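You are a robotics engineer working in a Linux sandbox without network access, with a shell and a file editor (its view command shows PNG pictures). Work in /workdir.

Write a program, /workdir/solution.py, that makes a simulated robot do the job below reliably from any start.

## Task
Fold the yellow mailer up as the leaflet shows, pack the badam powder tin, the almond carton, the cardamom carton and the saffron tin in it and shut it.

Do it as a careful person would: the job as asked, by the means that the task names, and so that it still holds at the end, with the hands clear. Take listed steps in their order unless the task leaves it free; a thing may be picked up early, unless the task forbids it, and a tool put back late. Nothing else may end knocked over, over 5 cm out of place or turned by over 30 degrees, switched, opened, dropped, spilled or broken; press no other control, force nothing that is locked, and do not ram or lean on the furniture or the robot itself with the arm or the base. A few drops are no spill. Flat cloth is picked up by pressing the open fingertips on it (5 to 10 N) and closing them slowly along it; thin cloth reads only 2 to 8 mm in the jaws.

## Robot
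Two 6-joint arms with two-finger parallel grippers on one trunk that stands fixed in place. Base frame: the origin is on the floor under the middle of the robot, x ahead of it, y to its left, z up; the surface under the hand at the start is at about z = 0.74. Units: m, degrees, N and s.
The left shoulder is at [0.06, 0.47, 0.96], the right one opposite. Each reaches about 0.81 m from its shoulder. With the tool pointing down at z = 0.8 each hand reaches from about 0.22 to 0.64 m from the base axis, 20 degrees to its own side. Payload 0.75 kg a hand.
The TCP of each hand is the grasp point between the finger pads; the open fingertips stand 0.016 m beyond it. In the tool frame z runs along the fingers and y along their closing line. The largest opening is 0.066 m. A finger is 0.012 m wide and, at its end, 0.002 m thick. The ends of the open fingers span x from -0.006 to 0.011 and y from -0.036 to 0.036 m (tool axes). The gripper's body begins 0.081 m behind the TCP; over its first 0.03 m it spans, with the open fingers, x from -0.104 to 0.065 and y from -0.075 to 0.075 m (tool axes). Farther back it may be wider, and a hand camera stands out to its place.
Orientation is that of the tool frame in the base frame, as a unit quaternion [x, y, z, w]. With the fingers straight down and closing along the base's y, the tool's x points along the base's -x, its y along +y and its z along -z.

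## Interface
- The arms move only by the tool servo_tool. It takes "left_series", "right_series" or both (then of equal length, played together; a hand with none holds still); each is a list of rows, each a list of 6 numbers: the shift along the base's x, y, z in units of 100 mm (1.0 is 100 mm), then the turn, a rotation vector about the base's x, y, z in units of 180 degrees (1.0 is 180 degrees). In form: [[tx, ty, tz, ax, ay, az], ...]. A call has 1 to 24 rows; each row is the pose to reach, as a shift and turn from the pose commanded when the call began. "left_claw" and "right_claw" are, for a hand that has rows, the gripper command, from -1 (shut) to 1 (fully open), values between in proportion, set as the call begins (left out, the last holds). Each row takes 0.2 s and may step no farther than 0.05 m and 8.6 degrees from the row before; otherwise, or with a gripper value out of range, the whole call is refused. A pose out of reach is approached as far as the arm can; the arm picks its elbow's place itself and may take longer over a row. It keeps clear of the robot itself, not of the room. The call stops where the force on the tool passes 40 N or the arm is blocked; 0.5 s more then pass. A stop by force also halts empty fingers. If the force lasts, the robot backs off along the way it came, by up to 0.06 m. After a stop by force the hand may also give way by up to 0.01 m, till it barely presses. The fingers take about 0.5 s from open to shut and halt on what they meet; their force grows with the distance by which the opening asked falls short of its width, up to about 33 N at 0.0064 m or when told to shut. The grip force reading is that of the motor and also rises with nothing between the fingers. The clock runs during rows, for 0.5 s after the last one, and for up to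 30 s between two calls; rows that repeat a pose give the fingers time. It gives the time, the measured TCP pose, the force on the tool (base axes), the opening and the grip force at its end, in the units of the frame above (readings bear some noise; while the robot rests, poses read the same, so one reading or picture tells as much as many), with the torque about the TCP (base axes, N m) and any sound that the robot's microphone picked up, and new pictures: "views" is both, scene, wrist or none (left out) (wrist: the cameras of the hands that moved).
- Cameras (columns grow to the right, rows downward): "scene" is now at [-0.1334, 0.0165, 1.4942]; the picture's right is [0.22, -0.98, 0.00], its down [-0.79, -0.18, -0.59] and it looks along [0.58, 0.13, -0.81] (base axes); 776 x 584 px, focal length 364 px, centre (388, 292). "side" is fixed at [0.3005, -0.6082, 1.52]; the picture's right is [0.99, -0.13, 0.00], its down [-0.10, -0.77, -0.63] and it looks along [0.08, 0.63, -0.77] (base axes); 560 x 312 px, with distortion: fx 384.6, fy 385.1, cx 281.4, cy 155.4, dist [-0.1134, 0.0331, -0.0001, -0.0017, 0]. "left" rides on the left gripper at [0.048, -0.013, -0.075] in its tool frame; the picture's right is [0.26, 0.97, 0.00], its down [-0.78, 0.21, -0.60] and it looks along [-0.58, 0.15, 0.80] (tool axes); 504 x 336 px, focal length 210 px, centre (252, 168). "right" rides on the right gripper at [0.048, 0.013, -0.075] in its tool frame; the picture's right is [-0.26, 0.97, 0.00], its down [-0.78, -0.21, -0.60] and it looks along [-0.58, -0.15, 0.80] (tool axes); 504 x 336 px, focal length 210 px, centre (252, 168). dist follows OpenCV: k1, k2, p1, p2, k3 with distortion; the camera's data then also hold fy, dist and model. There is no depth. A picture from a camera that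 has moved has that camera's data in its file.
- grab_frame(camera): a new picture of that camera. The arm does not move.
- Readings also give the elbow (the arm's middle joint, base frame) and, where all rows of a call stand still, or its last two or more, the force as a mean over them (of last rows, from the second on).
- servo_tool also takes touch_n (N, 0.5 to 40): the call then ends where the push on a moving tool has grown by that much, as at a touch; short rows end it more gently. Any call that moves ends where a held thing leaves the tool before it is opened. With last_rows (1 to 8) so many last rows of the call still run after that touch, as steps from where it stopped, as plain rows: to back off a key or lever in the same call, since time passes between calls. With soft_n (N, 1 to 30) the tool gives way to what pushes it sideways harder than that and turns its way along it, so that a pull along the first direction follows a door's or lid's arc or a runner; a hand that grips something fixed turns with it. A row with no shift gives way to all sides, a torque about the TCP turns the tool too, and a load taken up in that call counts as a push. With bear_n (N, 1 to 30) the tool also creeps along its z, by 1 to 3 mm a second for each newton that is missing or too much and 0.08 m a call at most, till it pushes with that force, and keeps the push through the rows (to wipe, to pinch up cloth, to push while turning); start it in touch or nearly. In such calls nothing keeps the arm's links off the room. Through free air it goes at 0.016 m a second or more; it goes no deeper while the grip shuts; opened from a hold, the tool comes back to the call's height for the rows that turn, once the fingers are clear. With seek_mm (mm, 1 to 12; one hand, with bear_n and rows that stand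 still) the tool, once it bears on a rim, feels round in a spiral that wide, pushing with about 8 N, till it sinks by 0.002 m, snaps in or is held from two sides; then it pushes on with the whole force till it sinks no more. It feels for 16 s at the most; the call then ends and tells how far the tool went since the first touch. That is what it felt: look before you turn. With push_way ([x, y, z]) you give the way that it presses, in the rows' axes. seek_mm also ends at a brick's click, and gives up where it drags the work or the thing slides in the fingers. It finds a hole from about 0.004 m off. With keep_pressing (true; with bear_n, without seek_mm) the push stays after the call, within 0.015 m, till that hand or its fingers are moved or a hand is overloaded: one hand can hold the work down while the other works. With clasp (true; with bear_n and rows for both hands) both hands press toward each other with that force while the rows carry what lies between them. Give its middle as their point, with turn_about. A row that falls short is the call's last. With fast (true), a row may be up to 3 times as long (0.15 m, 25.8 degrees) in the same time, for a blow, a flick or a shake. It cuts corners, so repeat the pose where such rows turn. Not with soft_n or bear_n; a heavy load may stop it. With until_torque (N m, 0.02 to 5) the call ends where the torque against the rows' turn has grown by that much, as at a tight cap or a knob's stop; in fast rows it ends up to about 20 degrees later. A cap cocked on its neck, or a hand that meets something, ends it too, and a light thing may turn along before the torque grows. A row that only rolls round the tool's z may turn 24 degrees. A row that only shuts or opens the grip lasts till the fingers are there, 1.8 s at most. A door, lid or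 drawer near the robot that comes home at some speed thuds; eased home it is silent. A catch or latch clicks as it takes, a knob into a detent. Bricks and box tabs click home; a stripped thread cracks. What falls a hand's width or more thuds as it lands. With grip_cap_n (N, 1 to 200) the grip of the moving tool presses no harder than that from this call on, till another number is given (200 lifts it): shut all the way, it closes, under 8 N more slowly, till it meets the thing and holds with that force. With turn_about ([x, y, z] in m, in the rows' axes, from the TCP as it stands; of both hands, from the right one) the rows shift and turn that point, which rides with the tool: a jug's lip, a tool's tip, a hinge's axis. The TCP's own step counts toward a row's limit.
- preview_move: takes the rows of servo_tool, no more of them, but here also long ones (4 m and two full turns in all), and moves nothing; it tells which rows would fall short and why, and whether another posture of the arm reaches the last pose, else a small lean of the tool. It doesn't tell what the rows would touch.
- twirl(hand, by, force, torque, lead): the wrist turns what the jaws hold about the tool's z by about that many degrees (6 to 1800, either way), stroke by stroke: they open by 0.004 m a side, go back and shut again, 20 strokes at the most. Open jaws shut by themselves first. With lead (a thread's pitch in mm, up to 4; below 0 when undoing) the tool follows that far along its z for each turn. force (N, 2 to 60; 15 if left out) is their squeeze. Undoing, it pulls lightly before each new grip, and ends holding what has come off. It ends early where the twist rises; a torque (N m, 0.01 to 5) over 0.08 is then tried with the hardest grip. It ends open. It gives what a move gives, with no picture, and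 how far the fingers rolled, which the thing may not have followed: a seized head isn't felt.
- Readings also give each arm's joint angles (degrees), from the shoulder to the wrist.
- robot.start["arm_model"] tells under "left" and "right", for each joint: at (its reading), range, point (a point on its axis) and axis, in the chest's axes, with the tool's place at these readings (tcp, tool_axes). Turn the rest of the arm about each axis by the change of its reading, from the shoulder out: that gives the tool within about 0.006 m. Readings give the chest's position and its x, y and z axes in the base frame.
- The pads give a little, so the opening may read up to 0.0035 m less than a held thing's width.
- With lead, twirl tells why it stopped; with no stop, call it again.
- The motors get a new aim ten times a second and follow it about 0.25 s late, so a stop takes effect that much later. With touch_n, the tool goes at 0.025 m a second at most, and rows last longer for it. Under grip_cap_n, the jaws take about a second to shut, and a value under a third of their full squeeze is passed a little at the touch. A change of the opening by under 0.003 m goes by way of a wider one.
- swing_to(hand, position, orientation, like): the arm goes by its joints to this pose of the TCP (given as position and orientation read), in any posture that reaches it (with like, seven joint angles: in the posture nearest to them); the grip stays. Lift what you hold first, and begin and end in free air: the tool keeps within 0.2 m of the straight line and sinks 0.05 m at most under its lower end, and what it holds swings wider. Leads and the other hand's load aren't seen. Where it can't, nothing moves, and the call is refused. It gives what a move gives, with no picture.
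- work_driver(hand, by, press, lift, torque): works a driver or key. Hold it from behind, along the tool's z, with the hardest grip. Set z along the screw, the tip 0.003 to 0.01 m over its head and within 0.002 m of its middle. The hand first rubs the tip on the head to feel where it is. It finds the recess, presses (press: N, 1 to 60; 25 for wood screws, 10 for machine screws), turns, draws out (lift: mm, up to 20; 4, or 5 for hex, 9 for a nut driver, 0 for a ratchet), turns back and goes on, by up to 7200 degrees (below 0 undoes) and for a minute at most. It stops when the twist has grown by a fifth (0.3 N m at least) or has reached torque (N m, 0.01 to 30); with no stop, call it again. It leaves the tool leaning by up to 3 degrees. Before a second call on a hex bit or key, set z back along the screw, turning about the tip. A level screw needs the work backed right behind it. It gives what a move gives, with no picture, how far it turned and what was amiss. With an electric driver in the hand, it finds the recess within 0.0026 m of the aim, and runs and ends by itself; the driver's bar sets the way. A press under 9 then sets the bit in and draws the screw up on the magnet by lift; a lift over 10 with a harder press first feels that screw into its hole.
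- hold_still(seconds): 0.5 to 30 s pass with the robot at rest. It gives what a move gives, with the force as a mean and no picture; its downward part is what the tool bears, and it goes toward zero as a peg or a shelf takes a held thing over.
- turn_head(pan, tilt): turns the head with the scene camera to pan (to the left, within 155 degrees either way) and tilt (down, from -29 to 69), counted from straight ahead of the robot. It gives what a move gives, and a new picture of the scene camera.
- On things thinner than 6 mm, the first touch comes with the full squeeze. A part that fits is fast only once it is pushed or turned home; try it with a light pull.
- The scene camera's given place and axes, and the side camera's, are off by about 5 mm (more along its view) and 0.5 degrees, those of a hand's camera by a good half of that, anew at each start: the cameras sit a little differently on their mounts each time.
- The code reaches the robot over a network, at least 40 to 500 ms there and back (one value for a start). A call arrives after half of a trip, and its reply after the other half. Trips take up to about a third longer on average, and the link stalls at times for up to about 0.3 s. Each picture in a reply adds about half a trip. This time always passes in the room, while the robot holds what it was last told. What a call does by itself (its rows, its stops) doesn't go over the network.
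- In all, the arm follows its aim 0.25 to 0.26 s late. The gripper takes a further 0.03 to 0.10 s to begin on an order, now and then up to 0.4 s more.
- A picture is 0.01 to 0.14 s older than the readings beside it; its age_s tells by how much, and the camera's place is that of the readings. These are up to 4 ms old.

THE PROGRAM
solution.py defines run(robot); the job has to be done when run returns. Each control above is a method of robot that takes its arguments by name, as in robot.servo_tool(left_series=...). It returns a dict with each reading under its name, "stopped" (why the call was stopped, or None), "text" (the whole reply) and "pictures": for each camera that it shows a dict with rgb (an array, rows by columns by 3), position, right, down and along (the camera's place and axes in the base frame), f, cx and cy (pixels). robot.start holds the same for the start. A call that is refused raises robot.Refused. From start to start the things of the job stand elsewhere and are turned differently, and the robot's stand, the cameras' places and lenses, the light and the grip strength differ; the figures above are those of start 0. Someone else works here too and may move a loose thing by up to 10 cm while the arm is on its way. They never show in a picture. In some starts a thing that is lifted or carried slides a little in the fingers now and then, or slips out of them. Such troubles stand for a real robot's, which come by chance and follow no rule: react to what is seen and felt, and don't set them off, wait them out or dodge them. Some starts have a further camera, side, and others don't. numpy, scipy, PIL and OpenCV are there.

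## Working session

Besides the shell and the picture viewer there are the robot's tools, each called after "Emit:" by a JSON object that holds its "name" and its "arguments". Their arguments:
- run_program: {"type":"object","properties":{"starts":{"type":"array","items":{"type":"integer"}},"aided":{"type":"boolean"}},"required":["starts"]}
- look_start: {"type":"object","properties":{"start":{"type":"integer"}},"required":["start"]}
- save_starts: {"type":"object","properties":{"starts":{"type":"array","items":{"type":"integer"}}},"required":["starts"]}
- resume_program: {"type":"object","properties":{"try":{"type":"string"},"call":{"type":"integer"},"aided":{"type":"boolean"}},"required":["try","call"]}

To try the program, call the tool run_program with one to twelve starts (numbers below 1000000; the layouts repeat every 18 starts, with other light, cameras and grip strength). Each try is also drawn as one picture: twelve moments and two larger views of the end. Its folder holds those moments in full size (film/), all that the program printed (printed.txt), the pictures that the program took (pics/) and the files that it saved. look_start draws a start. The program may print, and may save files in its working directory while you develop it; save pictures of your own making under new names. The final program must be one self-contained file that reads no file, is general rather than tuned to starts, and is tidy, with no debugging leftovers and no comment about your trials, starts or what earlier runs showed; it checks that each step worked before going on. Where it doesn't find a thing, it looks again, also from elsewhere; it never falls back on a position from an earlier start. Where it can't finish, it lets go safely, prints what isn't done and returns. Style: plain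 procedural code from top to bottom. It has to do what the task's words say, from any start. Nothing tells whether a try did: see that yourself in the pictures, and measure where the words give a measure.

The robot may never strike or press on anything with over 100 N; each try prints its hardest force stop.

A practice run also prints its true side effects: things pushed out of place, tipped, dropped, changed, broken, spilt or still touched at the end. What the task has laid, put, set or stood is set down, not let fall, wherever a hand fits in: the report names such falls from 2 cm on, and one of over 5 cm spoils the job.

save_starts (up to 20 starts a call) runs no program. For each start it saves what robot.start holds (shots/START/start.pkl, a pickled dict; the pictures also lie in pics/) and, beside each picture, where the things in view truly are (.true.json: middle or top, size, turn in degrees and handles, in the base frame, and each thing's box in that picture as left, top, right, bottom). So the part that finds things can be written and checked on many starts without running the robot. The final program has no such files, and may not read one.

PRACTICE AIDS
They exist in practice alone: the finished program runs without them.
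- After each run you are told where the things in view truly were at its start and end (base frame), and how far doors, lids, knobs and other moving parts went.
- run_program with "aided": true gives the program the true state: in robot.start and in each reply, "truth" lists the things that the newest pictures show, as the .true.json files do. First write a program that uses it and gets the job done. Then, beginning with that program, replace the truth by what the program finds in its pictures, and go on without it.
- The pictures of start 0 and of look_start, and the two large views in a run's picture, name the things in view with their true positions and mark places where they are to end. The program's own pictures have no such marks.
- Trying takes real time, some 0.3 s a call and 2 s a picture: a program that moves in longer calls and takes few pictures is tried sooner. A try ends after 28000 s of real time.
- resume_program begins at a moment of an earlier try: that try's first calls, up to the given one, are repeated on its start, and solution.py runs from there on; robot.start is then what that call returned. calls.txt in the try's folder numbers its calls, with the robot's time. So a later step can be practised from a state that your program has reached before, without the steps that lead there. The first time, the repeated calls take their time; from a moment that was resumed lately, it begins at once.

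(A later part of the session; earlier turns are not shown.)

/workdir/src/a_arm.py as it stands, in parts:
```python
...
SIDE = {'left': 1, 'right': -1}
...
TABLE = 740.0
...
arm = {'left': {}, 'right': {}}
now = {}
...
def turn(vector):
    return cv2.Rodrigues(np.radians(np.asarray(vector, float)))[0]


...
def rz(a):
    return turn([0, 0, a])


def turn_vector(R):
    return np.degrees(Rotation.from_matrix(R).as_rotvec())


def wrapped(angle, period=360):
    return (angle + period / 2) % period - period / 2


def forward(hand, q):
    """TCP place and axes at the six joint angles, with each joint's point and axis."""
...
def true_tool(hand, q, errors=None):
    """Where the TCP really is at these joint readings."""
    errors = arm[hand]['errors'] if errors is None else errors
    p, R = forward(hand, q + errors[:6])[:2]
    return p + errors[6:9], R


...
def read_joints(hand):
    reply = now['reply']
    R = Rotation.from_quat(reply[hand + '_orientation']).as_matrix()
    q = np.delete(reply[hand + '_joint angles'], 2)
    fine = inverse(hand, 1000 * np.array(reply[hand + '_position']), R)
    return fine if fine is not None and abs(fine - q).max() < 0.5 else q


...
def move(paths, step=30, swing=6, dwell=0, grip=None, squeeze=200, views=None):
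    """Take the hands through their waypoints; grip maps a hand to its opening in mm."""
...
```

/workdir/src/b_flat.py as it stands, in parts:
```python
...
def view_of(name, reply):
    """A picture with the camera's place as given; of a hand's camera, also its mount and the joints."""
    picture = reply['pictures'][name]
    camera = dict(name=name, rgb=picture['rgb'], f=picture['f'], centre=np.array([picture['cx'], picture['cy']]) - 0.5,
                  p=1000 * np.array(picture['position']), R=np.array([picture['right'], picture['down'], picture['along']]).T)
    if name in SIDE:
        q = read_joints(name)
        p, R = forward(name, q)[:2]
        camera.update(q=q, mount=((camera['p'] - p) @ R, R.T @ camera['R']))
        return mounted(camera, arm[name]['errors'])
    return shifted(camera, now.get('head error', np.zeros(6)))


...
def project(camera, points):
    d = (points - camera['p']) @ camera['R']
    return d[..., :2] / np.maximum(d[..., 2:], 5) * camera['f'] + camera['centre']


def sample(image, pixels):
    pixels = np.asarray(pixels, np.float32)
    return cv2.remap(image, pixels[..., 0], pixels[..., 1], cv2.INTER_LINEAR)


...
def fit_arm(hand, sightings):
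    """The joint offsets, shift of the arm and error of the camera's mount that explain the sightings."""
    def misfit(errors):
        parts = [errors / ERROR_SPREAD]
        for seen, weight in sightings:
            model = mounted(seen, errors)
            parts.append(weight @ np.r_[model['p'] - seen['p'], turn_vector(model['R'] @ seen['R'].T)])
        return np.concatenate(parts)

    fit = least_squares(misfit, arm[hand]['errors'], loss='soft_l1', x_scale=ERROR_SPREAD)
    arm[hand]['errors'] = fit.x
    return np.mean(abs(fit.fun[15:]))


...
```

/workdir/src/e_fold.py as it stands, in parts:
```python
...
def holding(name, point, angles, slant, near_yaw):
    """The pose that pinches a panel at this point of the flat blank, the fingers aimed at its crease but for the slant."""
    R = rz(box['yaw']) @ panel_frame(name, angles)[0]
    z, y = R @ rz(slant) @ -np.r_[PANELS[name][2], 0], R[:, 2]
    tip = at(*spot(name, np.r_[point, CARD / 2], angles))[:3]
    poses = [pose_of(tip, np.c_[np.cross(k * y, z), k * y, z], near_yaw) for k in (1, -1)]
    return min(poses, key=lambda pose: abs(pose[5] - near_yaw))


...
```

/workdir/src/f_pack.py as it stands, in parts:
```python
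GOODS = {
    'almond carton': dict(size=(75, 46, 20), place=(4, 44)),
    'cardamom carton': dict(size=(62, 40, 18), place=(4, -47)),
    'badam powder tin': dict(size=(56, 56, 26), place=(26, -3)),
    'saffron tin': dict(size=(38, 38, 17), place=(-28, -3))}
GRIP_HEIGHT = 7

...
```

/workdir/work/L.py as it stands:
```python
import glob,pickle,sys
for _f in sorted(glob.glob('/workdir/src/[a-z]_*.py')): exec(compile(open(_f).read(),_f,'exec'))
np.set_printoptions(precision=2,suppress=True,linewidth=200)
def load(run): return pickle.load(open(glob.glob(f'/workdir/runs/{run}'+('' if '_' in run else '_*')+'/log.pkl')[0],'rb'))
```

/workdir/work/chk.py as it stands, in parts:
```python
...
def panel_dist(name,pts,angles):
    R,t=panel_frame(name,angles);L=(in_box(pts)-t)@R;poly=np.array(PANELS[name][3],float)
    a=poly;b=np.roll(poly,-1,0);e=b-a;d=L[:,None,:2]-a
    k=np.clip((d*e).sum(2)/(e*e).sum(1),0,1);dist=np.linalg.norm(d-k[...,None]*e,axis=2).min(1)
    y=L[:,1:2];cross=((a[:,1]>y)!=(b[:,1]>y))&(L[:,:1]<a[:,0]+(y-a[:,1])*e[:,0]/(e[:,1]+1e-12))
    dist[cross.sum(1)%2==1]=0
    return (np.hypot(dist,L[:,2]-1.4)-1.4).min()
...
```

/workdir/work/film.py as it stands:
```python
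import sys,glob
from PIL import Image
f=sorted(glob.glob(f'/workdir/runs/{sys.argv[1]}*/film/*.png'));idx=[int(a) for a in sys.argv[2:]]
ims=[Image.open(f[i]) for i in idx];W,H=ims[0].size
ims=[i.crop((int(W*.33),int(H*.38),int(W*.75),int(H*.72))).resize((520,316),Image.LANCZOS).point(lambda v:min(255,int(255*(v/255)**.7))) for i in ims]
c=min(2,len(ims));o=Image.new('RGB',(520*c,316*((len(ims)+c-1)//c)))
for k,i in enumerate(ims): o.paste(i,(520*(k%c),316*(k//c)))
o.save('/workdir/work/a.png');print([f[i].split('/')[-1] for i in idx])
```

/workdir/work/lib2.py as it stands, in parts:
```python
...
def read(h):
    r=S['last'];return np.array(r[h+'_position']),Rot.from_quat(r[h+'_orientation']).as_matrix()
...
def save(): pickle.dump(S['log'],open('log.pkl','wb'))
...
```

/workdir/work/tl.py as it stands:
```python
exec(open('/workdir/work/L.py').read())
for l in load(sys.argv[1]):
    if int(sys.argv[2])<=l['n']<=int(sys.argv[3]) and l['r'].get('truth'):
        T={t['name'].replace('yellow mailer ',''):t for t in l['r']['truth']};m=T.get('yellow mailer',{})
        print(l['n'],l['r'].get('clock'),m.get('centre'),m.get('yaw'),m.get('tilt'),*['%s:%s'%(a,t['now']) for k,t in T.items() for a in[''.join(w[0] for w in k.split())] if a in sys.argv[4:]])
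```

Emit:
{"name": "resume_program", "arguments": {"try": "064_start1", "call": 347, "aided": true}}

```text
start 1: the program ran to its end; ended at 941 s after 28 calls; force stops 0; side effects: none; picture: runs/067_start1/film.png
truly, at the start (base frame, m): yellow mailer middle [0.33, -0.029, 0.741], turned -90.0 degrees; badam powder tin middle [0.447, 0.238, 0.753], turned -17.0 degrees; yellow mailer inside top [0.334, -0.029, 0.743], turned -90.0 degrees; almond carton middle [0.295, 0.334, 0.75], turned -36.0 degrees; cardamom carton middle [0.445, -0.321, 0.749], turned 63.0 degrees; saffron tin middle [0.508, -0.227, 0.748], turned -90.0 degrees; yellow mailer left inner wall middle [0.331, 0.18, 0.741], turned to 0.0 degrees (shut 90.0, open 0.0); yellow mailer left wall top middle [0.331, 0.146, 0.741], turned to 0.0 degrees (shut 90.0, open 0.0); yellow mailer left outer wall middle [0.331, 0.111, 0.741], turned to 0.0 degrees (shut 90.0, open 0.0); yellow mailer left back ear middle [0.428, 0.105, 0.741], turned to 0.0 degrees (shut 90.0, open 0.0); yellow mailer right outer wall middle [0.33, -0.169, 0.741], turned to 0.0 degrees (shut 90.0, open 0.0); yellow mailer right wall top middle [0.33, -0.204, 0.741], turned to 0.0 degrees (shut 90.0, open 0.0); yellow mailer left front ear middle [0.234, 0.106, 0.741], turned to -0.0 degrees (shut 90.0, open 0.0); yellow mailer right front ear middle [0.233, -0.164, 0.741], turned to -0.0 degrees (shut 90.0, open 0.0); yellow mailer left lid wing middle [0.527, 0.091, 0.741], turned to 0.0 degrees (shut 90.0, open 0.0); yellow mailer right inner wall middle [0.33, -0.238, 0.741], turned to 0.0 degrees (shut 90.0, open 0.0)
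truly, at the end (base frame, m): yellow mailer middle [0.439, 0.004, 0.741], turned -91.0 degrees; badam powder tin middle [0.465, -0.004, 0.756], turned -41.0 degrees; yellow mailer inside top [0.443, 0.004, 0.743], turned -91.0 degrees; almond carton middle [0.449, 0.062, 0.753], turned 172.0 degrees; cardamom carton middle [0.444, -0.061, 0.752], turned -2.0 degrees; saffron tin middle [0.406, 0.0, 0.751], turned -61.0 degrees; yellow mailer right wall top middle [0.438, -0.102, 0.804], turned to 92.6 degrees (shut 90.0, open 0.0); yellow mailer lid middle [0.441, 0.004, 0.802], turned to 92.4 degrees (shut 90.0, open 0.0); yellow mailer right lid wing middle [0.439, -0.094, 0.779], turned to 88.1 degrees (shut 90.0, open 0.0); yellow mailer right outer wall middle [0.438, -0.105, 0.773], turned to 89.6 degrees (shut 90.0, open 0.0); yellow mailer right inner wall middle [0.438, -0.098, 0.773], turned to 87.6 degrees (shut 90.0, open 0.0); yellow mailer front wall middle [0.37, 0.005, 0.773], turned to 85.2 degrees (shut 90.0, open 0.0); yellow mailer tuck flap middle [0.376, 0.005, 0.772], turned to 86.9 degrees (shut 90.0, open 0.0); yellow mailer right front ear middle [0.398, -0.101, 0.774], turned to 89.5 degrees (shut 90.0, open 0.0); yellow mailer left wall top middle [0.441, 0.109, 0.805], turned to 88.9 degrees (shut 90.0, open 0.0); yellow mailer left inner wall middle [0.441, 0.105, 0.774], turned to 90.7 degrees (shut 90.0, open 0.0)
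truly, parts that move: yellow mailer left inner wall turns from 90 (shut) to 0 (open) degrees: 0 at the start, 0 to 90.7 on the way, 90.7 at the end; yellow mailer left wall top turns from 90 (shut) to 0 (open) degrees: 0 at the start, 0 to 89.5 on the way, 88.9 at the end; yellow mailer left outer wall turns from 90 (shut) to 0 (open) degrees: 0 at the start, 0 to 89.5 on the way, 89.5 at the end; yellow mailer left back ear turns from 90 (shut) to 0 (open) degrees: 0 at the start, 0 to 89.5 on the way, 89.5 at the end; yellow mailer right outer wall turns from 90 (shut) to 0 (open) degrees: 0 at the start, 0 to 90.2 on the way, 89.6 at the end; yellow mailer right wall top turns from 90 (shut) to 0 (open) degrees: 0 at the start, 0 to 92.6 on the way, 92.6 at the end; yellow mailer left front ear turns from 90 (shut) to 0 (open) degrees: -0 at the start, -0 to 89.5 on the way, 89.5 at the end; yellow mailer right front ear turns from 90 (shut) to 0 (open) degrees: -0 at the start, -0 to 89.8 on the way, 89.5 at the end
347 go bw:86 fw:85 lbe:90 lfe:90 liw:90 low:90 lwt:90 rbe:90 rfe:90 riw:87 row:90 rwt:92 tf:67 x:436 y:2 yaw:-2 
351 wings  | l off 3 1 3 F12 w1.5 | r off 3 2 4 F10 w1.9 
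354 swung llw:93 rlw:92 x:440 | l off 2 0 3 F7 w1.5 | r off 2 2 5 F8 w1.9 
358 on lid llw:87 l:42 tf:70 | l off 3 -2 3 F16 w57.8 
360 off l:44 rlw:87 | l off 2 -2 0 F12 w58.2 
363 held bw:88 | r off 2 3 1 F28 w0.0 
364 (48, 85, 38) l:49 tf:84 | l off 1 -1 -1 F18 w58.1 
365 (54, 104, 40) l:56 tf:97 | l off -2 -2 0 F12 w58.1 
366 (63, 108, 40) l:66 rlw:89 tf:99 | l off -4 -2 -2 F8 w58.2 
367 (74, 106, 38) l:77 | l off -2 -1 -3 F15 w58.3 
368 (81, 94, 19) l:82 tf:93 | l off 0 -2 -1 F16 w58.0 
369 (87, 60, 9) l:86 tf:91 | l off 2 -1 0 F13 w58.4 
370 up  
372 down l:93 tf:87 | l off 1 -1 -2 F23 w0.0 
375 rest y:4
```

```bash
cd /workdir; python3 work/film.py 067 5 7 9 11; python3 work/tl.py 067 364 375 l tf llw rlw bw fw
```

```text
['05_898s.png', '07_899s.png', '09_902s.png', '11_941s.png']
364 895.1 [0.439, 0.003, 0.741] -91.0 0 rlw:88.2 tf:84.2 l:49.3 llw:87.8 fw:85.1
365 896.5 [0.439, 0.003, 0.741] -91.0 0 rlw:88.4 tf:97.0 l:56.1 fw:85.1
366 898.0 [0.439, 0.003, 0.741] -91.0 0 rlw:88.7 tf:98.9 l:65.8 fw:85.1
367 899.4 [0.439, 0.003, 0.741] -91.0 0 rlw:88.8 tf:97.6 l:76.9 fw:85.1
368 901.0 [0.439, 0.003, 0.741] -91.0 0 rlw:88.8 tf:93.3 l:81.8 fw:85.1
369 902.3 [0.439, 0.003, 0.741] -91.0 0 rlw:88.8 tf:91.3 l:86.2 fw:85.1
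370 903.5 [0.439, 0.003, 0.741] -91.0 0 rlw:88.8 l:86.6 tf:91.1 fw:85.1
371 905.5 [0.439, 0.003, 0.741] -91.0 0 rlw:88.8 tf:91.1 l:86.6 fw:85.1
372 907.6 [0.439, 0.003, 0.741] -91.0 0 rlw:88.3 tf:86.7 fw:85.1 l:92.6
373 923.2 [0.439, 0.004, 0.741] -91.0 0 rlw:88.2 tf:86.8 fw:85.2 l:92.5
374 925.1 [0.439, 0.004, 0.741] -91.0 0 l:92.4 rlw:88.1 fw:85.2 tf:86.9
375 940.8 [0.439, 0.004, 0.741] -91.0 0 l:92.4 rlw:88.1 fw:85.2 tf:86.9
```

View /workdir/work/a.png

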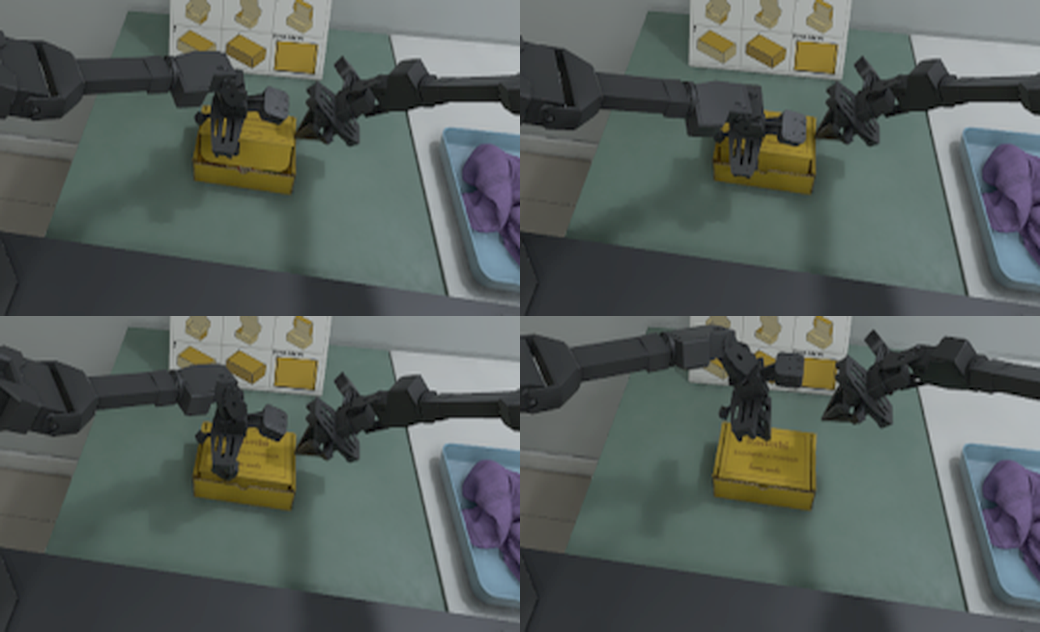

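```bash
cd /workdir; ls shots shots/0 shots/0/pics; cat > work/S.py <<'E'
exec(open('/workdir/work/L.py').read())
import json
from PIL import Image
def shot(n):
    s=pickle.load(open(f'/workdir/shots/{n}/start.pkl','rb'));now['reply']=s;T={}
    for f in glob.glob(f'/workdir/shots/{n}/pics/*.true.json'):
        j=json.load(open(f));T.update({t['name']:t for t in (j if isinstance(j,list) else j['things'])})
    for h in SIDE: arm[h].update(errors=np.zeros(15))
    return s,T
def sheet(ims,cols,path='/workdir/work/a.png'):
    h,w=ims[0].shape[:2];o=np.zeros((h*((len(ims)+cols-1)//cols),w*cols,3),np.uint8)
    for k,i in enumerate(ims): o[h*(k//cols):h*(k//cols+1),w*(k%cols):w*(k%cols+1)]=i if i.ndim==3 else i[...,None]
    Image.fromarray(o).save(path)
E
python3 - <<'E'
exec(open('/workdir/work/S.py').read())
ims=[]
for n in range(18):
    s,T=shot(n);c=view_of('scene',s)
    X,Y=np.meshgrid(np.arange(720,170,-2.5),np.arange(480,-520,-2.5),indexing='ij')
    ims.append(sample(c['rgb'],project(c,np.dstack([X,Y,X*0+750]))))
sheet(ims,3)
E
```

```text
shots:
0
1
10
11
12
13
14
15
16
17
2
3
4
5
6
7
8
9

shots/0:
pics
start.pkl

shots/0/pics:
000_left.json
000_left.png
000_left.true.json
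000_right.json
000_right.png
000_right.true.json
000_scene.json
000_scene.png
000_scene.true.json
000_side.json
000_side.png
000_side.true.json
```

View /workdir/work/a.png

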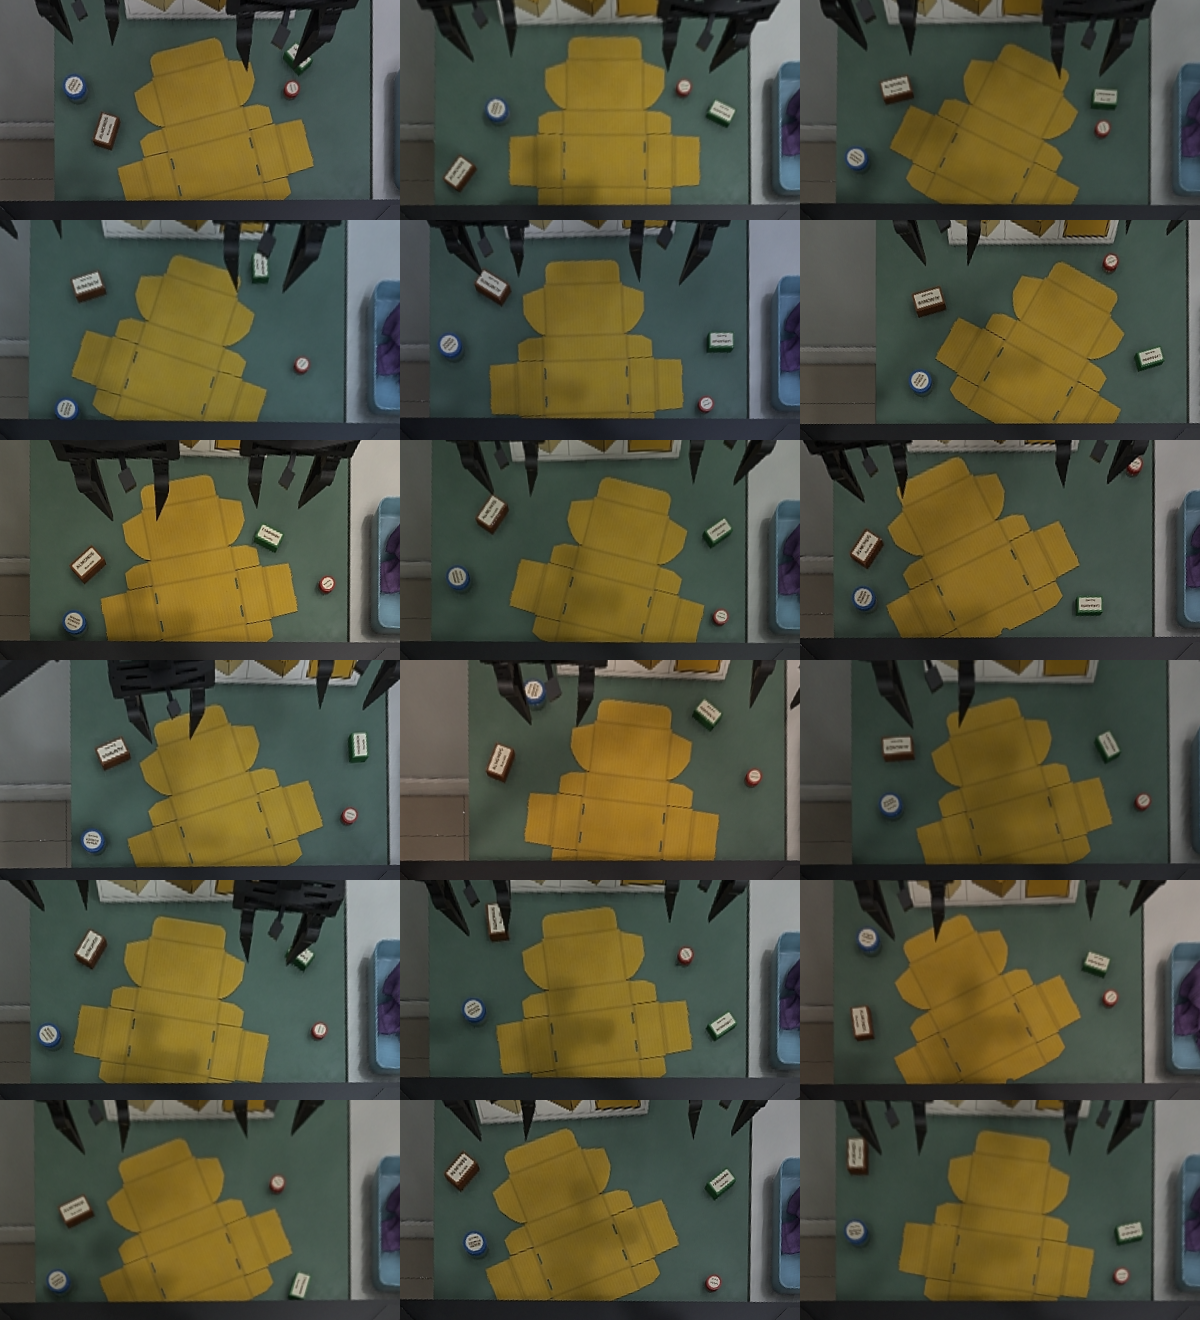

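```bash
cd /workdir; python3 - <<'E'
exec(open('/workdir/work/S.py').read())
ims={k:[] for k in GOODS}
for n in range(18):
    s,T=shot(n)
    for h in SIDE:
        c=view_of(h,s)
        for k in GOODS:
            if k not in T: continue
            p=np.array(T[k]['centre'])*1000;px=project(c,p)
            if 50<px[0]<454 and 40<px[1]<200:
                X,Y=np.meshgrid(p[0]+np.arange(80,-80,-1.),p[1]+np.arange(80,-80,-1.),indexing='ij')
                ims[k].append((np.linalg.norm(c['p']-p),sample(c['rgb'],project(c,np.dstack([X,Y,X*0+740+GOODS[k]['size'][2]])))))
print({k:len(v) for k,v in ims.items()});print([T[k]['size'] for k in GOODS])
sheet([i for k in GOODS for d,i in (sorted(ims[k],key=lambda a:a[0])*6)[:6]],6)
E
```

```text
{'almond carton': 19, 'cardamom carton': 19, 'badam powder tin': 13, 'saffron tin': 12}
[[0.075, 0.046, 0.02], [0.062, 0.04, 0.018], [0.056, 0.056, 0.026], [0.038, 0.038, 0.017]]
```

View /workdir/work/a.png

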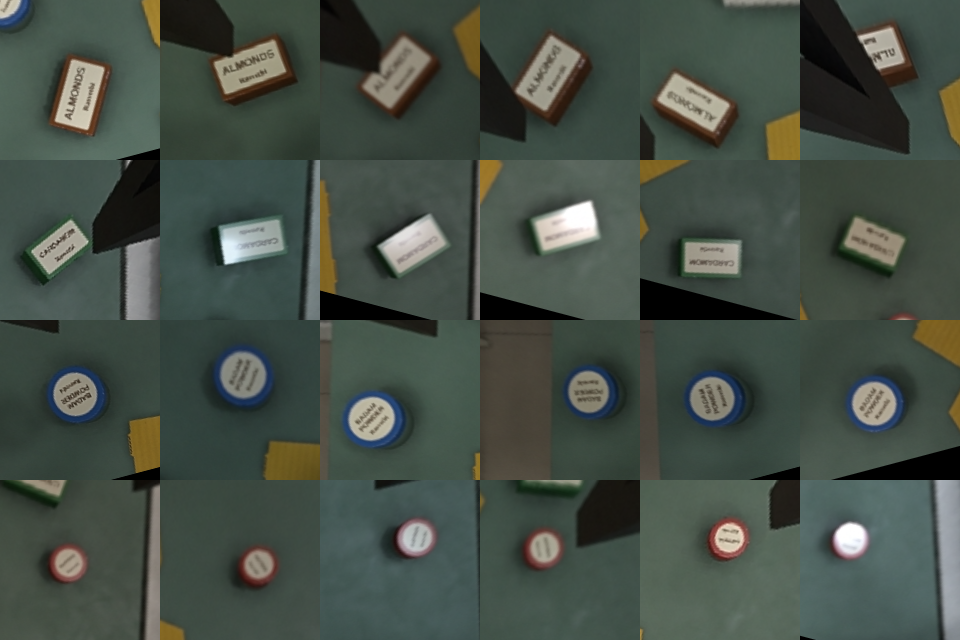

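```bash
cd /workdir; mkdir -p old; cp -r src old/src_ctx4; git init -q 2>/dev/null; rm src/b_flat.py src/c_card.py
cat > src/b_card.py <<'E'
def panel_table():
    """Each panel's parent, a point of its crease, the way it extends from there, and its outline on the flat blank."""
    def both_halves(half):
        return half + [(u, -v) for u, v in half[::-1]]

    ear = [(70, 104.8), (70, 166.2), (111, 166.2), (124, 142.5), (126.7, 104.8)]
    tabbed = [(-62.8, 178.1), (-60, 238.3), (-47, 238.3), (-46, 241), (-24, 241), (-23, 238.3)]
    panels = {
        'base': (None, (0, 0), (1, 0), both_halves([(-66.5, 108.2), (66.5, 108.2)])),
        'front wall': ('base', (-66.5, 0), (-1, 0), both_halves([(-119, 3), (-123, 8), (-129, 11), (-129, 104.8), (-66.5, 104.8)])),
        'back wall': ('base', (66.5, 0), (1, 0), both_halves([(66.5, 104.8), (129.1, 104.8)])),
        'lid': ('back wall', (129.1, 0), (1, 0), both_halves([(129.1, 96.8), (259.1, 96.8)])),
        'tuck flap': ('lid', (259.1, 0), (1, 0), both_halves([(259.1, 92), (295, 92), (305, 89.2), (312.2, 82), (315, 72)]))}
    for side, s in SIDE.items():
        for name, parent, outline in (
                ('front ear', 'front wall', [(-u, v) for u, v in ear[::-1]]),
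                ('back ear', 'back wall', ear),
                ('lid wing', 'lid', [(132, 96.8), (133.3, 105), (141, 117.7), (160, 134.3), (186, 150), (233.5, 150), (252, 96.8)]),
                ('outer wall', 'base', [(-66.5, 108.2), (-66.5, 171.3), (66.5, 171.3), (66.5, 108.2)]),
                ('wall top', side + ' outer wall', [(-62.8, 171.3), (-62.8, 178.1), (62.8, 178.1), (62.8, 171.3)]),
                ('inner wall', side + ' wall top', tabbed + [(-u, v) for u, v in tabbed[::-1]])):
            panels[f'{side} {name}'] = (parent, (0, s * outline[0][1]), (0, s), [(u, s * v) for u, v in outline[::s]])
    return panels


def rim_of(outline):
    """Points along an outline's longer edges, each on the lower face, on the upper face and a step further along."""
    corners, rim = np.c_[outline, np.zeros(len(outline))], []
    for a, b in zip(corners, np.roll(corners, -1, 0)):
        length = np.linalg.norm(b - a)
        n = int(length / 5) if length > 7.2 else 0
        rim += [a + (i + 0.5) / n * (b - a) + [[0, 0, 0], [0, 0, CARD], (b - a) / length] for i in range(n)]
    return np.array(rim)


CARD = 2.8
PANELS = panel_table()
RIMS = {name: rim_of(panel[3]) for name, panel in PANELS.items()}
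FACES = {name: np.array([[(u, v, w) for u, v in panel[3]] for w in (0, CARD)]) for name, panel in PANELS.items()}
box = dict.fromkeys(['x', 'y', 'yaw', *PANELS], 0.0)


def at(u, v, w, lean_u=0, lean_v=0, yaw=0):
    """A pose given in the mailer's frame: u runs from the base's middle toward the lid, v to the left, w up."""
    R = rz(box['yaw'])
    return np.r_[R @ [u, v, w] + [box['x'], box['y'], TABLE], R[:2, :2] @ [lean_u, lean_v], yaw + box['yaw'], 0]


def on(hand, u, v, w, lean_u=0, lean_v=0, yaw=0):
    """A pose in the mailer's frame as written for the left side, mirrored for the right."""
    s = SIDE[hand]
    return at(u, s * v, w, lean_u, s * lean_v, s * yaw)


def in_box(point):
    return (point[..., :3] - [box['x'], box['y'], TABLE]) @ rz(box['yaw'])


def panel_frames(state):
    """The turn and shift that take each panel from the flat blank to its place, given the mailer's place and folds."""
    frames = {'base': (rz(state.get('yaw', 0)), np.array([state['x'], state['y'], TABLE]) if 'x' in state else np.zeros(3))}
    for name, (parent, crease, outward, outline) in list(PANELS.items())[1:]:
        R, t = frames[parent]
        bent = R @ turn(state.get(name, 0) * np.array([outward[1], -outward[0], 0]))
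        frames[name] = bent, t + (R - bent) @ [*crease, CARD / 2]
    return frames


def placed(points, state):
    frames = panel_frames(state)
    return {name: mine @ frames[name][0].T + frames[name][1] for name, mine in points.items()}


def spot(name, point, angles):
    return placed({name: np.asarray(point)}, angles)[name]


E
cat > src/c_see.py <<'E'
ERROR_SPREAD = np.array([1.2, 0.5, 0.5, 3.5, 3.5, 3.5, 16, 12, 2, 3, 3, 4, 0.3, 0.3, 0.3])
TABLE_COLOUR = np.array([65, 88, 80])
PLACE = ['x', 'y', 'yaw']


def shifted(camera, change):
    return dict(camera, p=camera['p'] + change[:3], R=turn(change[3:]) @ camera['R'])


def mounted(camera, errors):
    p, R = true_tool(camera['name'], camera['q'], errors)
    return dict(camera, p=p + R @ (camera['mount'][0] + errors[9:12]), R=R @ turn(errors[12:]) @ camera['mount'][1])


def project(camera, points):
    d = (points - camera['p']) @ camera['R']
    return d[..., :2] / np.maximum(d[..., 2:], 5) * camera['f'] + camera['centre']


def sample(image, pixels):
    pixels = np.asarray(pixels, np.float32)
    return cv2.remap(image, pixels[..., 0], pixels[..., 1], cv2.INTER_LINEAR)


def level_grid(x, y, height):
    return np.dstack(np.meshgrid(x, y, TABLE + height, indexing='ij'))


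def view_of(name):
    """The newest picture of a camera, its colours balanced on the table, with the camera's corrected place."""
    picture = now['reply']['pictures'][name]
    camera = dict(name=name, f=picture['f'], centre=np.array([picture['cx'], picture['cy']]) - 0.5,
                  p=1000 * np.array(picture['position']), R=np.array([picture['right'], picture['down'], picture['along']]).T)
    if name in SIDE:
        q = read_joints(name)
        p, R = forward(name, q)[:2]
        camera = mounted(dict(camera, q=q, mount=((camera['p'] - p) @ R, R.T @ camera['R'])), arm[name]['errors'])
    else:
        camera = shifted(camera, now['head error'])
    rgb = picture['rgb'].astype(np.float32)
    if name not in now['gains']:
        seen = sample(rgb[:180] if name in SIDE else rgb, project(camera, level_grid(np.arange(220, 660, 8), np.arange(-390, 290, 8), 0)))
        table = seen[(seen[..., 1] > 1.05 * seen[..., 0]) & (seen[..., 2] > 0.7 * seen[..., 1]) & (seen[..., 1] > 40)]
        if len(table) > 200:
            now['gains'][name] = np.float32(TABLE_COLOUR / np.median(table, 0))
    rgb *= now['gains'].get(name, 1)
    (r, g, b), light = cv2.split(rgb), rgb.sum(2) + 20
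    yellow = cv2.GaussianBlur((np.minimum(r, 2.5 * g - 1.1 * r) - b) / light, (0, 0), 0.7)
    green = cv2.GaussianBlur((g - r) / light, (0, 0), 1)
    bare = (yellow < 0.1) & ((green > 0.04) | (light > 270))
    return dict(camera, rgb=rgb, green=green, warm=r - b, card=np.float32(yellow > 0.2) - bare)


def silhouette(camera, state, shrink=1):
    mask = np.zeros(camera['card'][::shrink, ::shrink].shape, np.uint8)
    for corners in placed(FACES, state).values():
        pixels = np.int32(16 / shrink * project(camera, corners.reshape(-1, 3)))
        cv2.fillConvexPoly(mask, cv2.convexHull(pixels), 1, shift=4)
    return mask


def match_edges(camera, state, reach):
    """Points of the mailer's outline by panel, where its edge is seen near each, and the outline's normals there."""
    pixels = project(camera, np.vstack(list(placed(RIMS, state).values())))
    mask = np.float32(silhouette(camera, state))
    normal = (pixels[:, 2] - pixels[:, 0])[:, ::-1] * [1, -1]
    normal /= np.linalg.norm(normal, axis=1, keepdims=True) + 1e-9
    across = ((pixels[:, 1] - pixels[:, 0]) * normal).sum(1)
    beside = sample(mask, pixels[:, :2].mean(1)[:, None] + (normal * (abs(across)[:, None] / 2 + 2.5))[:, None] * [[-1], [1]])
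    outward = np.round(beside[:, 0] - beside[:, 1])
    normal *= outward[:, None]
    outer = np.arange(len(pixels)), np.int32(across * outward > 0)
    k = np.arange(-reach - 3, reach + 3.1, 0.5)
    line = pixels[outer][:, None] + normal[:, None] * k[:, None]
    card, level = sample(camera['card'], line), sample(camera['warm'], line)
    fall = level[:, 4:-8] - level[:, 8:-4]
    score = fall * (card[:, :-12] > 0.5) * (card[:, 12:] < -0.5)
    weight = np.maximum(fall, 0) ** 2 * (abs(np.arange(fall.shape[1]) - score.argmax(1)[:, None]) <= 4)
    found = pixels[outer] + normal * ((weight * k[6:-6]).sum(1) / (weight.sum(1) + 1e-9))[:, None]
    good = score.max(1) > 4
    flat, owner = np.vstack(list(RIMS.values()))[outer], np.repeat(list(RIMS), [len(rim) for rim in RIMS.values()])
    return {name: flat[good & (owner == name)] for name in RIMS}, found[good], normal[good]


def edge_misfit(camera, state, matches):
    points, found, normal = matches
    return ((project(camera, np.vstack(list(placed(points, state).values()))) - found) * normal).sum(1)


def fit_camera(camera, reaches, stiffness):
    """The shift and turn of a camera that put the mailer's outline on the edges seen, and how well they do."""
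    change = np.zeros(6)
    for reach in reaches:
        matches = match_edges(shifted(camera, change), box, reach)
        hold = np.maximum(stiffness, np.repeat([reach / 10 if reach > 10 else 0, 0], 3))
        fit = least_squares(lambda x: np.r_[edge_misfit(shifted(camera, x), box, matches), x * hold], change, loss='cauchy', f_scale=reach / 6)
        change = fit.x
    return change, fit.jac.T @ fit.jac, abs(fit.fun[:-6]) < 0.7


def fit_arm(hand, sightings):
    """The joint offsets, shift of the arm and error of the camera's mount that explain the sightings."""
    def misfit(errors):
        parts = [errors / ERROR_SPREAD]
        for seen, weight in sightings:
            model = mounted(seen, errors)
            parts.append(weight @ np.r_[model['p'] - seen['p'], turn_vector(model['R'] @ seen['R'].T)])
        return np.concatenate(parts)

    arm[hand]['errors'] = least_squares(misfit, arm[hand]['errors'], loss='soft_l1', x_scale=ERROR_SPREAD).x


def fit_mailer(cameras, folds=(), reaches=(8, 5, 3, 3)):
    """Fit the mailer's place and these folds to the edges seen; gives the share of them that it explains."""
    names = PLACE + list(folds)
    first = np.array([box[name] for name in names])
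    hold = np.r_[0.01, 0.01, 0.01, np.full(len(folds), 0.2)]

    def misfit(values):
        state = dict(box, **dict(zip(names, values)))
        return np.concatenate([(values - first) * hold] + [edge_misfit(camera, state, mine) for camera, mine in zip(cameras, matches)])

    for reach in reaches:
        matches = [match_edges(camera, box, reach) for camera in cameras]
        fit = least_squares(misfit, [box[name] for name in names], loss='cauchy', f_scale=reach / 5, max_nfev=8)
        box.update(zip(names, fit.x))
    return (abs(fit.fun[len(names):]) < 1).sum() / max(len(fit.fun) - len(names), 80)


def find_blank(camera):
    """Search the table for the flat blank."""
    x, y = np.arange(100, 660, 4), np.arange(-560, 560, 4)
    card = sample(camera['card'], project(camera, level_grid(x, y, CARD)))
    best = 0
    for yaw in range(-180, 180, 3):
        shape = np.zeros((169, 169), np.float32)
        for corners in placed(FACES, {'yaw': yaw}).values():
            cv2.fillPoly(shape, [np.int32(corners[0, :, 1::-1] / 4 + 84.5)], 1)
        score = cv2.filter2D(card, -1, shape / shape.sum(), borderType=cv2.BORDER_CONSTANT)
        if score.max() > best:
            best, (i, j) = score.max(), np.unravel_index(score.argmax(), score.shape)
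            box.update(x=x[i], y=y[j], yaw=yaw)
    return best > 0.6 and fit_mailer([camera]) > 0.6


def parked(hand):
    return np.array([330, 330 * SIDE[hand], 950, 0, 0, 0, 0])


def calibrate():
    """Learn each arm's true geometry from how its camera sees the flat blank."""
    stations = [(0, 200, 110, 0, 0, -90), (0, 150, 70, 0, 0, -45), (-60, 130, 70, 0, 0, 0), (0, 130, 60, 0, -40, 0), (-20, 150, 70, 25, 0, 0),
                (60, 130, 70, 0, -45, -90), (150, 130, 70, -20, -20, -90), (100, 150, 70, 0, 0, -135), (60, 140, 70, 0, -20, -180),
                (-70, 150, 60, 20, 0, -90)]
    sightings = {hand: [] for hand in SIDE}
    for station in stations:
        move({hand: on(hand, *station) for hand in SIDE}, dwell=1, views='wrist', grip=dict(left=66, right=66))
        for hand in SIDE:
            camera = view_of(hand)
            change, information, close = fit_camera(camera, (40, 30, 20, 12, 8, 5, 4, 4), 0.05)
            if close.sum() > 40 and close.mean() > 0.6:
                spread = np.linalg.inv(information) + np.diag(np.repeat([0.3, 0.05], 3) ** 2)
                sightings[hand].append((shifted(camera, change), np.linalg.cholesky(np.linalg.inv(spread)).T))
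                fit_arm(hand, sightings[hand])


E
sed -i 's/panel_frame(name, angles)\[0\]/panel_frames(angles)[name][0]/' src/e_fold.py; sed -i 's/R,t=panel_frame(name,angles)/R,t=panel_frames(angles)[name]/' work/chk.py
sed -i "s/    for h in SIDE: arm\[h\].update(errors=np.zeros(15))/&\n    now.update({'head error':np.zeros(6),'gains':{}})/" work/S.py
python3 - <<'E'
exec(open('/workdir/work/S.py').read())
import time
ims=[]
for n in range(18):
    s,T=shot(n);t0=time.time();c=view_of('scene');ok=find_blank(c);t=T['yellow mailer']
    ch,inf,close=fit_camera(c,(4,3),np.repeat([.2,2],3))
    print(n,ok,np.array([box['x']-t['centre'][0]*1000,box['y']-t['centre'][1]*1000,wrapped(box['yaw']-t['yaw']-90,180)]),now['gains']['scene'],ch,close.sum(),len(close),round(time.time()-t0,1))
    if n in(4,10,11):
        ims.append(np.uint8(c['card'][100:436,130:634]*127+127))
        for h in SIDE: ims.append(np.uint8(view_of(h)['card']*127+127))
sheet([cv2.resize(i,None,fx=.6,fy=.6,interpolation=cv2.INTER_AREA) for i in ims],3)
E
```

```text
0 True [ 4.94 -4.5  -0.21] [1.05 1.13 1.09] [ 2.34 -9.22 -5.36  0.43 -0.1   0.23] 240 242 0.6
1 True [-7.47 -1.7  -0.09] [1.01 1.08 1.09] [-7.83 -2.39 -6.18  0.13 -0.6   0.06] 261 261 0.5
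2 True [-7.83 -3.67 -0.13] [1.22 1.29 1.31] [-8.22  0.07 -1.58 -0.01 -0.46 -0.01] 244 248 0.5
3 True [ 3.33 10.55 -0.2 ] [1.05 1.04 0.95] [-0.02  7.81 -6.18 -0.38 -0.23 -0.19] 247 250 0.5
4 True [ 7.46  6.74 -0.2 ] [1.12 1.13 1.03] [  3.36   8.68 -11.65  -0.35  -0.28  -0.27] 251 251 0.5
5 True [-8.43 -3.18  0.46] [1.1  1.19 1.23] [-9.92  0.18  4.   -0.02 -0.32  0.07] 257 258 0.5
6 True [ 5.61  3.03 -0.25] [0.85 0.97 1.04] [ 9.31  1.79 -9.25 -0.19  0.1  -0.05] 242 242 0.5
7 True [-0.98  5.59 -0.24] [1.14 1.21 1.28] [-1.62  4.39 -2.23 -0.24 -0.15 -0.11] 249 250 0.5
8 True [15.69 -7.51  0.04] [1.01 1.13 1.15] [ 11.48  -1.67 -11.81   0.     0.09   0.01] 267 270 0.5
9 True [-9.09  2.08  0.98] [0.98 1.03 1.  ] [-1.85 -2.33 -8.36  0.1  -0.39  0.03] 235 235 0.5
10 True [5.98 8.   0.47] [0.93 1.1  1.2 ] [ 5.82  0.71 -4.92 -0.06  0.09 -0.04] 240 242 0.5
11 True [-4.13  1.17 -0.27] [1.33 1.43 1.48] [ 0.71  3.49 -9.08 -0.18 -0.3  -0.14] 242 245 0.5
12 True [-3.67  6.16 -0.2 ] [0.88 0.92 0.91] [-3.9   3.93 -7.07 -0.18 -0.44 -0.11] 252 252 0.5
13 True [13.05  5.68  0.56] [1.   1.06 1.07] [14.05  0.09 -4.62 -0.12  0.48  0.07] 261 261 0.5
14 True [-8.66  7.77  0.44] [0.95 1.1  1.16] [-12.09  -0.42  10.05   0.07  -0.21  -0.03] 257 260 0.5
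15 True [ 0.32 -2.49  0.51] [0.97 1.06 1.1 ] [ 0.46 -1.55  0.02  0.09  0.02  0.04] 245 247 0.5
16 True [ 3.34 -0.48 -0.46] [1.04 1.11 1.1 ] [ 4.57 -0.29 -0.84  0.03  0.19 -0.01] 267 268 0.5
17 True [ 5.69 -6.49 -0.33] [1.11 1.21 1.26] [ 8.52 -6.23 -3.88  0.36  0.26  0.14] 258 258 0.5
```

View /workdir/work/a.png

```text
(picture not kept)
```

```bash
cd /workdir
cat > src/d_goods.py <<'E'
GOODS = {
    'almond carton': dict(size=(75, 46, 20), label=(68, 39), tint=(1, 0, -1), place=(4, 44)),
    'cardamom carton': dict(size=(62, 40, 18), label=(56, 34), tint=(-1, 3, -2), place=(4, -47)),
    'badam powder tin': dict(size=(56, 56, 26), label=(42, 42), tint=(0, -1, 1), place=(26, -3)),
    'saffron tin': dict(size=(38, 38, 17), label=(28, 28), tint=(1, -1.5, 0.5), place=(-28, -3))}


def outside(size, yaw, offsets):
    """How far outside of a round or square-cornered thing these offsets from its middle lie."""
    if size[0] == size[1]:
        return np.hypot(offsets[..., 0], offsets[..., 1]) - size[0] / 2
    return (abs(offsets[..., :2] @ rz(yaw)[:2, :2]) - np.array(size[:2]) / 2).max(-1)


def search_good(camera, name, middle, reach, cell, floor=0):
    """The best match within reach for a good's white label in its coloured rim: x, y and yaw, contrast and tint."""
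    good = GOODS[name]
    grid = level_grid(*(c + np.arange(-r - 50, r + 50.1, cell) for c, r in zip(middle, reach)), floor + good['size'][2])
    rgb = sample(camera['rgb'], project(camera, grid))
    white = np.log(rgb.min(2) + 25)
    tint = (rgb / (rgb.sum(2, keepdims=True) + 20) - TABLE_COLOUR / TABLE_COLOUR.sum()) @ good['tint']
    best = (-1,)
    for yaw in range(0, 180 if good['size'][0] > good['size'][1] else 1, int(2 * cell)):
        distance = outside(good['label'], yaw, level_grid(*[np.arange(-48, 48.1, cell)] * 2, 0))
        inner, outer = (np.maximum(2.5 - abs(distance - band), 0) for band in (-2.5, 2.5))
        contrast = cv2.filter2D(white, -1, inner / inner.sum() - outer / outer.sum())
        rim = cv2.filter2D(tint, -1, outer / outer.sum())
        score = np.maximum(contrast, 0) * np.clip(rim, 0.01, 0.05)
        k = np.unravel_index(score.argmax(), score.shape)
        if score[k] > best[0]:
            best = score[k], np.r_[grid[k][:2], yaw], contrast[k], rim[k]
    return best[1:]


E
python3 - <<'E'
s=open('/workdir/src/f_pack.py').read();open('/workdir/src/f_pack.py','w').write(s[s.index('GRIP_HEIGHT ='):])
exec(open('/workdir/work/S.py').read())
import time
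np.set_printoptions(precision=0)
for n in range(18):
    s,T=shot(n);c=view_of('scene');ok=find_blank(c);t=T['yellow mailer']
    box.update(x=t['centre'][0]*1000,y=t['centre'][1]*1000)
    now['head error']=fit_camera(c,(9,5,3),np.repeat([.2,2],3))[0];c=view_of('scene');t0=time.time();o=''
    for k in GOODS:
        p,ct,ti=search_good(c,k,(430,-50),(200,430),2)
        if k not in T: o+='| ? ';continue
        e=p-[*np.array(T[k]['centre'][:2])*1000,T[k]['yaw']];e[2]=wrapped(e[2],180)*('cart' in k)
        o+='| %.0f %.0f %.0f c%.2f t%.2f '%(*e,ct,ti)
    print(n,o,round(time.time()-t0,1))
E
```

```text
0 | -3 -2 1 c0.82 t0.23 | -1 1 2 c0.57 t0.14 | -2 -2 0 c0.96 t0.16 | 0 1 -0 c0.85 t0.26  1.3
1 | -3 -2 0 c0.81 t0.19 | -1 3 1 c0.73 t0.13 | -3 -2 0 c0.67 t0.11 | -2 1 -0 c0.61 t0.18  1.4
2 | -1 -2 0 c0.78 t0.18 | -3 2 -3 c0.78 t0.14 | 1 -3 -0 c0.82 t0.14 | -3 1 -0 c0.70 t0.22  1.4
3 | 1 -4 0 c0.71 t0.15 | -7 -2 -3 c0.73 t0.15 | 3 -2 0 c0.90 t0.16 | -5 2 0 c0.68 t0.21  1.4
4 | 1 -3 -2 c0.77 t0.18 | -3 2 1 c0.84 t0.20 | 2 -3 0 c0.85 t0.14 | -2 1 0 c0.68 t0.23  1.5
5 | -3 -1 -2 c0.82 t0.24 | 0 1 2 c0.89 t0.26 | -2 -2 0 c1.09 t0.20 | 1 1 0 c0.94 t0.25  1.7
6 | -2 -2 -1 c0.87 t0.29 | -4 1 1 c0.84 t0.32 | 1 -1 -0 c1.05 t0.19 | -3 1 0 c0.88 t0.25  1.7
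7 | -1 -3 2 c0.82 t0.20 | -4 1 2 c0.85 t0.24 | 0 -3 -0 c0.87 t0.15 | -2 2 -0 c0.79 t0.23  1.8
8 | -3 -2 2 c0.87 t0.27 | -2 3 2 c0.87 t0.37 | 0 -1 0 c1.02 t0.16 | -3 2 -0 c0.84 t0.23  1.7
9 | -3 0 -1 c0.74 t0.18 | 1 4 1 c0.87 t0.24 | -3 -2 -0 c0.99 t0.18 | 2 3 -0 c0.76 t0.26  1.6
10 | -2 -2 1 c0.88 t0.25 | -1 1 2 c0.76 t0.16 | -1 -1 0 c0.81 t0.09 | -1 3 -0 c0.77 t0.24  1.6
11 | -2 -1 2 c0.79 t0.19 | -3 1 1 c0.78 t0.19 | 0 -3 0 c0.78 t0.14 | -2 3 0 c0.70 t0.24  1.6
12 | -3 0 -1 c0.78 t0.20 | -6 -19 77 c0.51 t0.08 | -2 -2 -0 c0.90 t0.15 | 0 3 0 c0.71 t0.21  1.5
13 | -3 5 10 c0.71 t0.14 | -1 2 0 c0.86 t0.19 | -1 -2 0 c0.94 t0.16 | -1 1 -0 c0.81 t0.22  1.4
14 | -1 -2 0 c0.77 t0.20 | -1 1 2 c0.69 t0.12 | -1 -1 -0 c0.63 t0.10 | 0 2 0 c0.66 t0.20  1.4
15 | -5 -1 1 c0.75 t0.20 | 0 3 2 c0.73 t0.12 | -2 -3 0 c0.72 t0.12 | 0 4 -0 c0.59 t0.18  1.4
16 | 1 -3 0 c0.89 t0.24 | -6 0 -1 c0.86 t0.29 | 2 -2 0 c1.07 t0.17 | -3 1 -0 c0.84 t0.25  1.4
17 | -3 -3 0 c0.77 t0.20 | -1 3 2 c0.73 t0.13 | 0 -2 0 c0.71 t0.11 | 0 2 0 c0.59 t0.18  1.4
```

```bash
cd /workdir; python3 - <<'E'
exec(open('/workdir/work/S.py').read())
def fitb(c,hold):
    m=match_edges(c,box,3)
    f=least_squares(lambda x:np.r_[edge_misfit(shifted(c,x[:6]),box,m)+x[6],x[:6]*hold],np.zeros(7),loss='cauchy',f_scale=.5)
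    return f.x[6],np.median(abs(f.fun[:-6])),f.x[2]
F={'r-b':lambda r,g,b:r-b,'r':lambda r,g,b:r,'r-g':lambda r,g,b:r-g,'lin':lambda r,g,b:(r**2.2-b**2.2)/300}
R={k:[] for k in F}
for n in range(18):
    s,T=shot(n);c=view_of('scene');find_blank(c)
    for k,f in F.items(): R[k].append(fitb(dict(c,warm=f(*cv2.split(c['rgb']))),np.repeat([.2,2],3)))
for k in F: print('scene',k,np.mean(R[k],0),np.std(R[k],0))
for run in('016_start1','016_start13','016_start17','016_start22'):
    L=load(run);print(len(L),type(L[0]),list(L[0])[:5] if isinstance(L[0],dict) else len(L[0]));break
L=load('017');R={k:[] for k in F};now['gains']={}
arm.update(L[-1]['state']['arm']);box.update(L[-1]['state']['box'])
for l in L:
    if l['r'].get('pictures'):
        now['reply']=l['r']
        for h in SIDE:
            if h in l['r']['pictures']:
                c=view_of(h);c=shifted(c,fit_camera(c,(8,4,4),.05)[0])
                for k,f in F.items(): R[k].append(fitb(dict(c,warm=f(*cv2.split(c['rgb']))),.05))
for k in F: print('hand',k,np.median(R[k],0),np.std(R[k],0))
E
```

```text
scene r-b [ 0.17  0.08 -2.22] [0.05 0.01 4.72]
scene r [ 0.1   0.11 -2.35] [0.05 0.01 5.08]
scene r-g [ 0.4   0.09 -2.18] [0.08 0.01 4.83]
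scene lin [ 0.05  0.1  -2.07] [0.04 0.01 4.91]
51 <class 'dict'> ['state', 'r']
hand r-b [-0.05  0.13  0.04] [0.27 0.04 0.34]
hand r [-0.22  0.16 -0.14] [0.34 0.03 0.51]
hand r-g [0.34 0.14 0.2 ] [0.24 0.03 0.35]
hand lin [-0.39  0.14 -0.13] [0.33 0.04 0.48]
```

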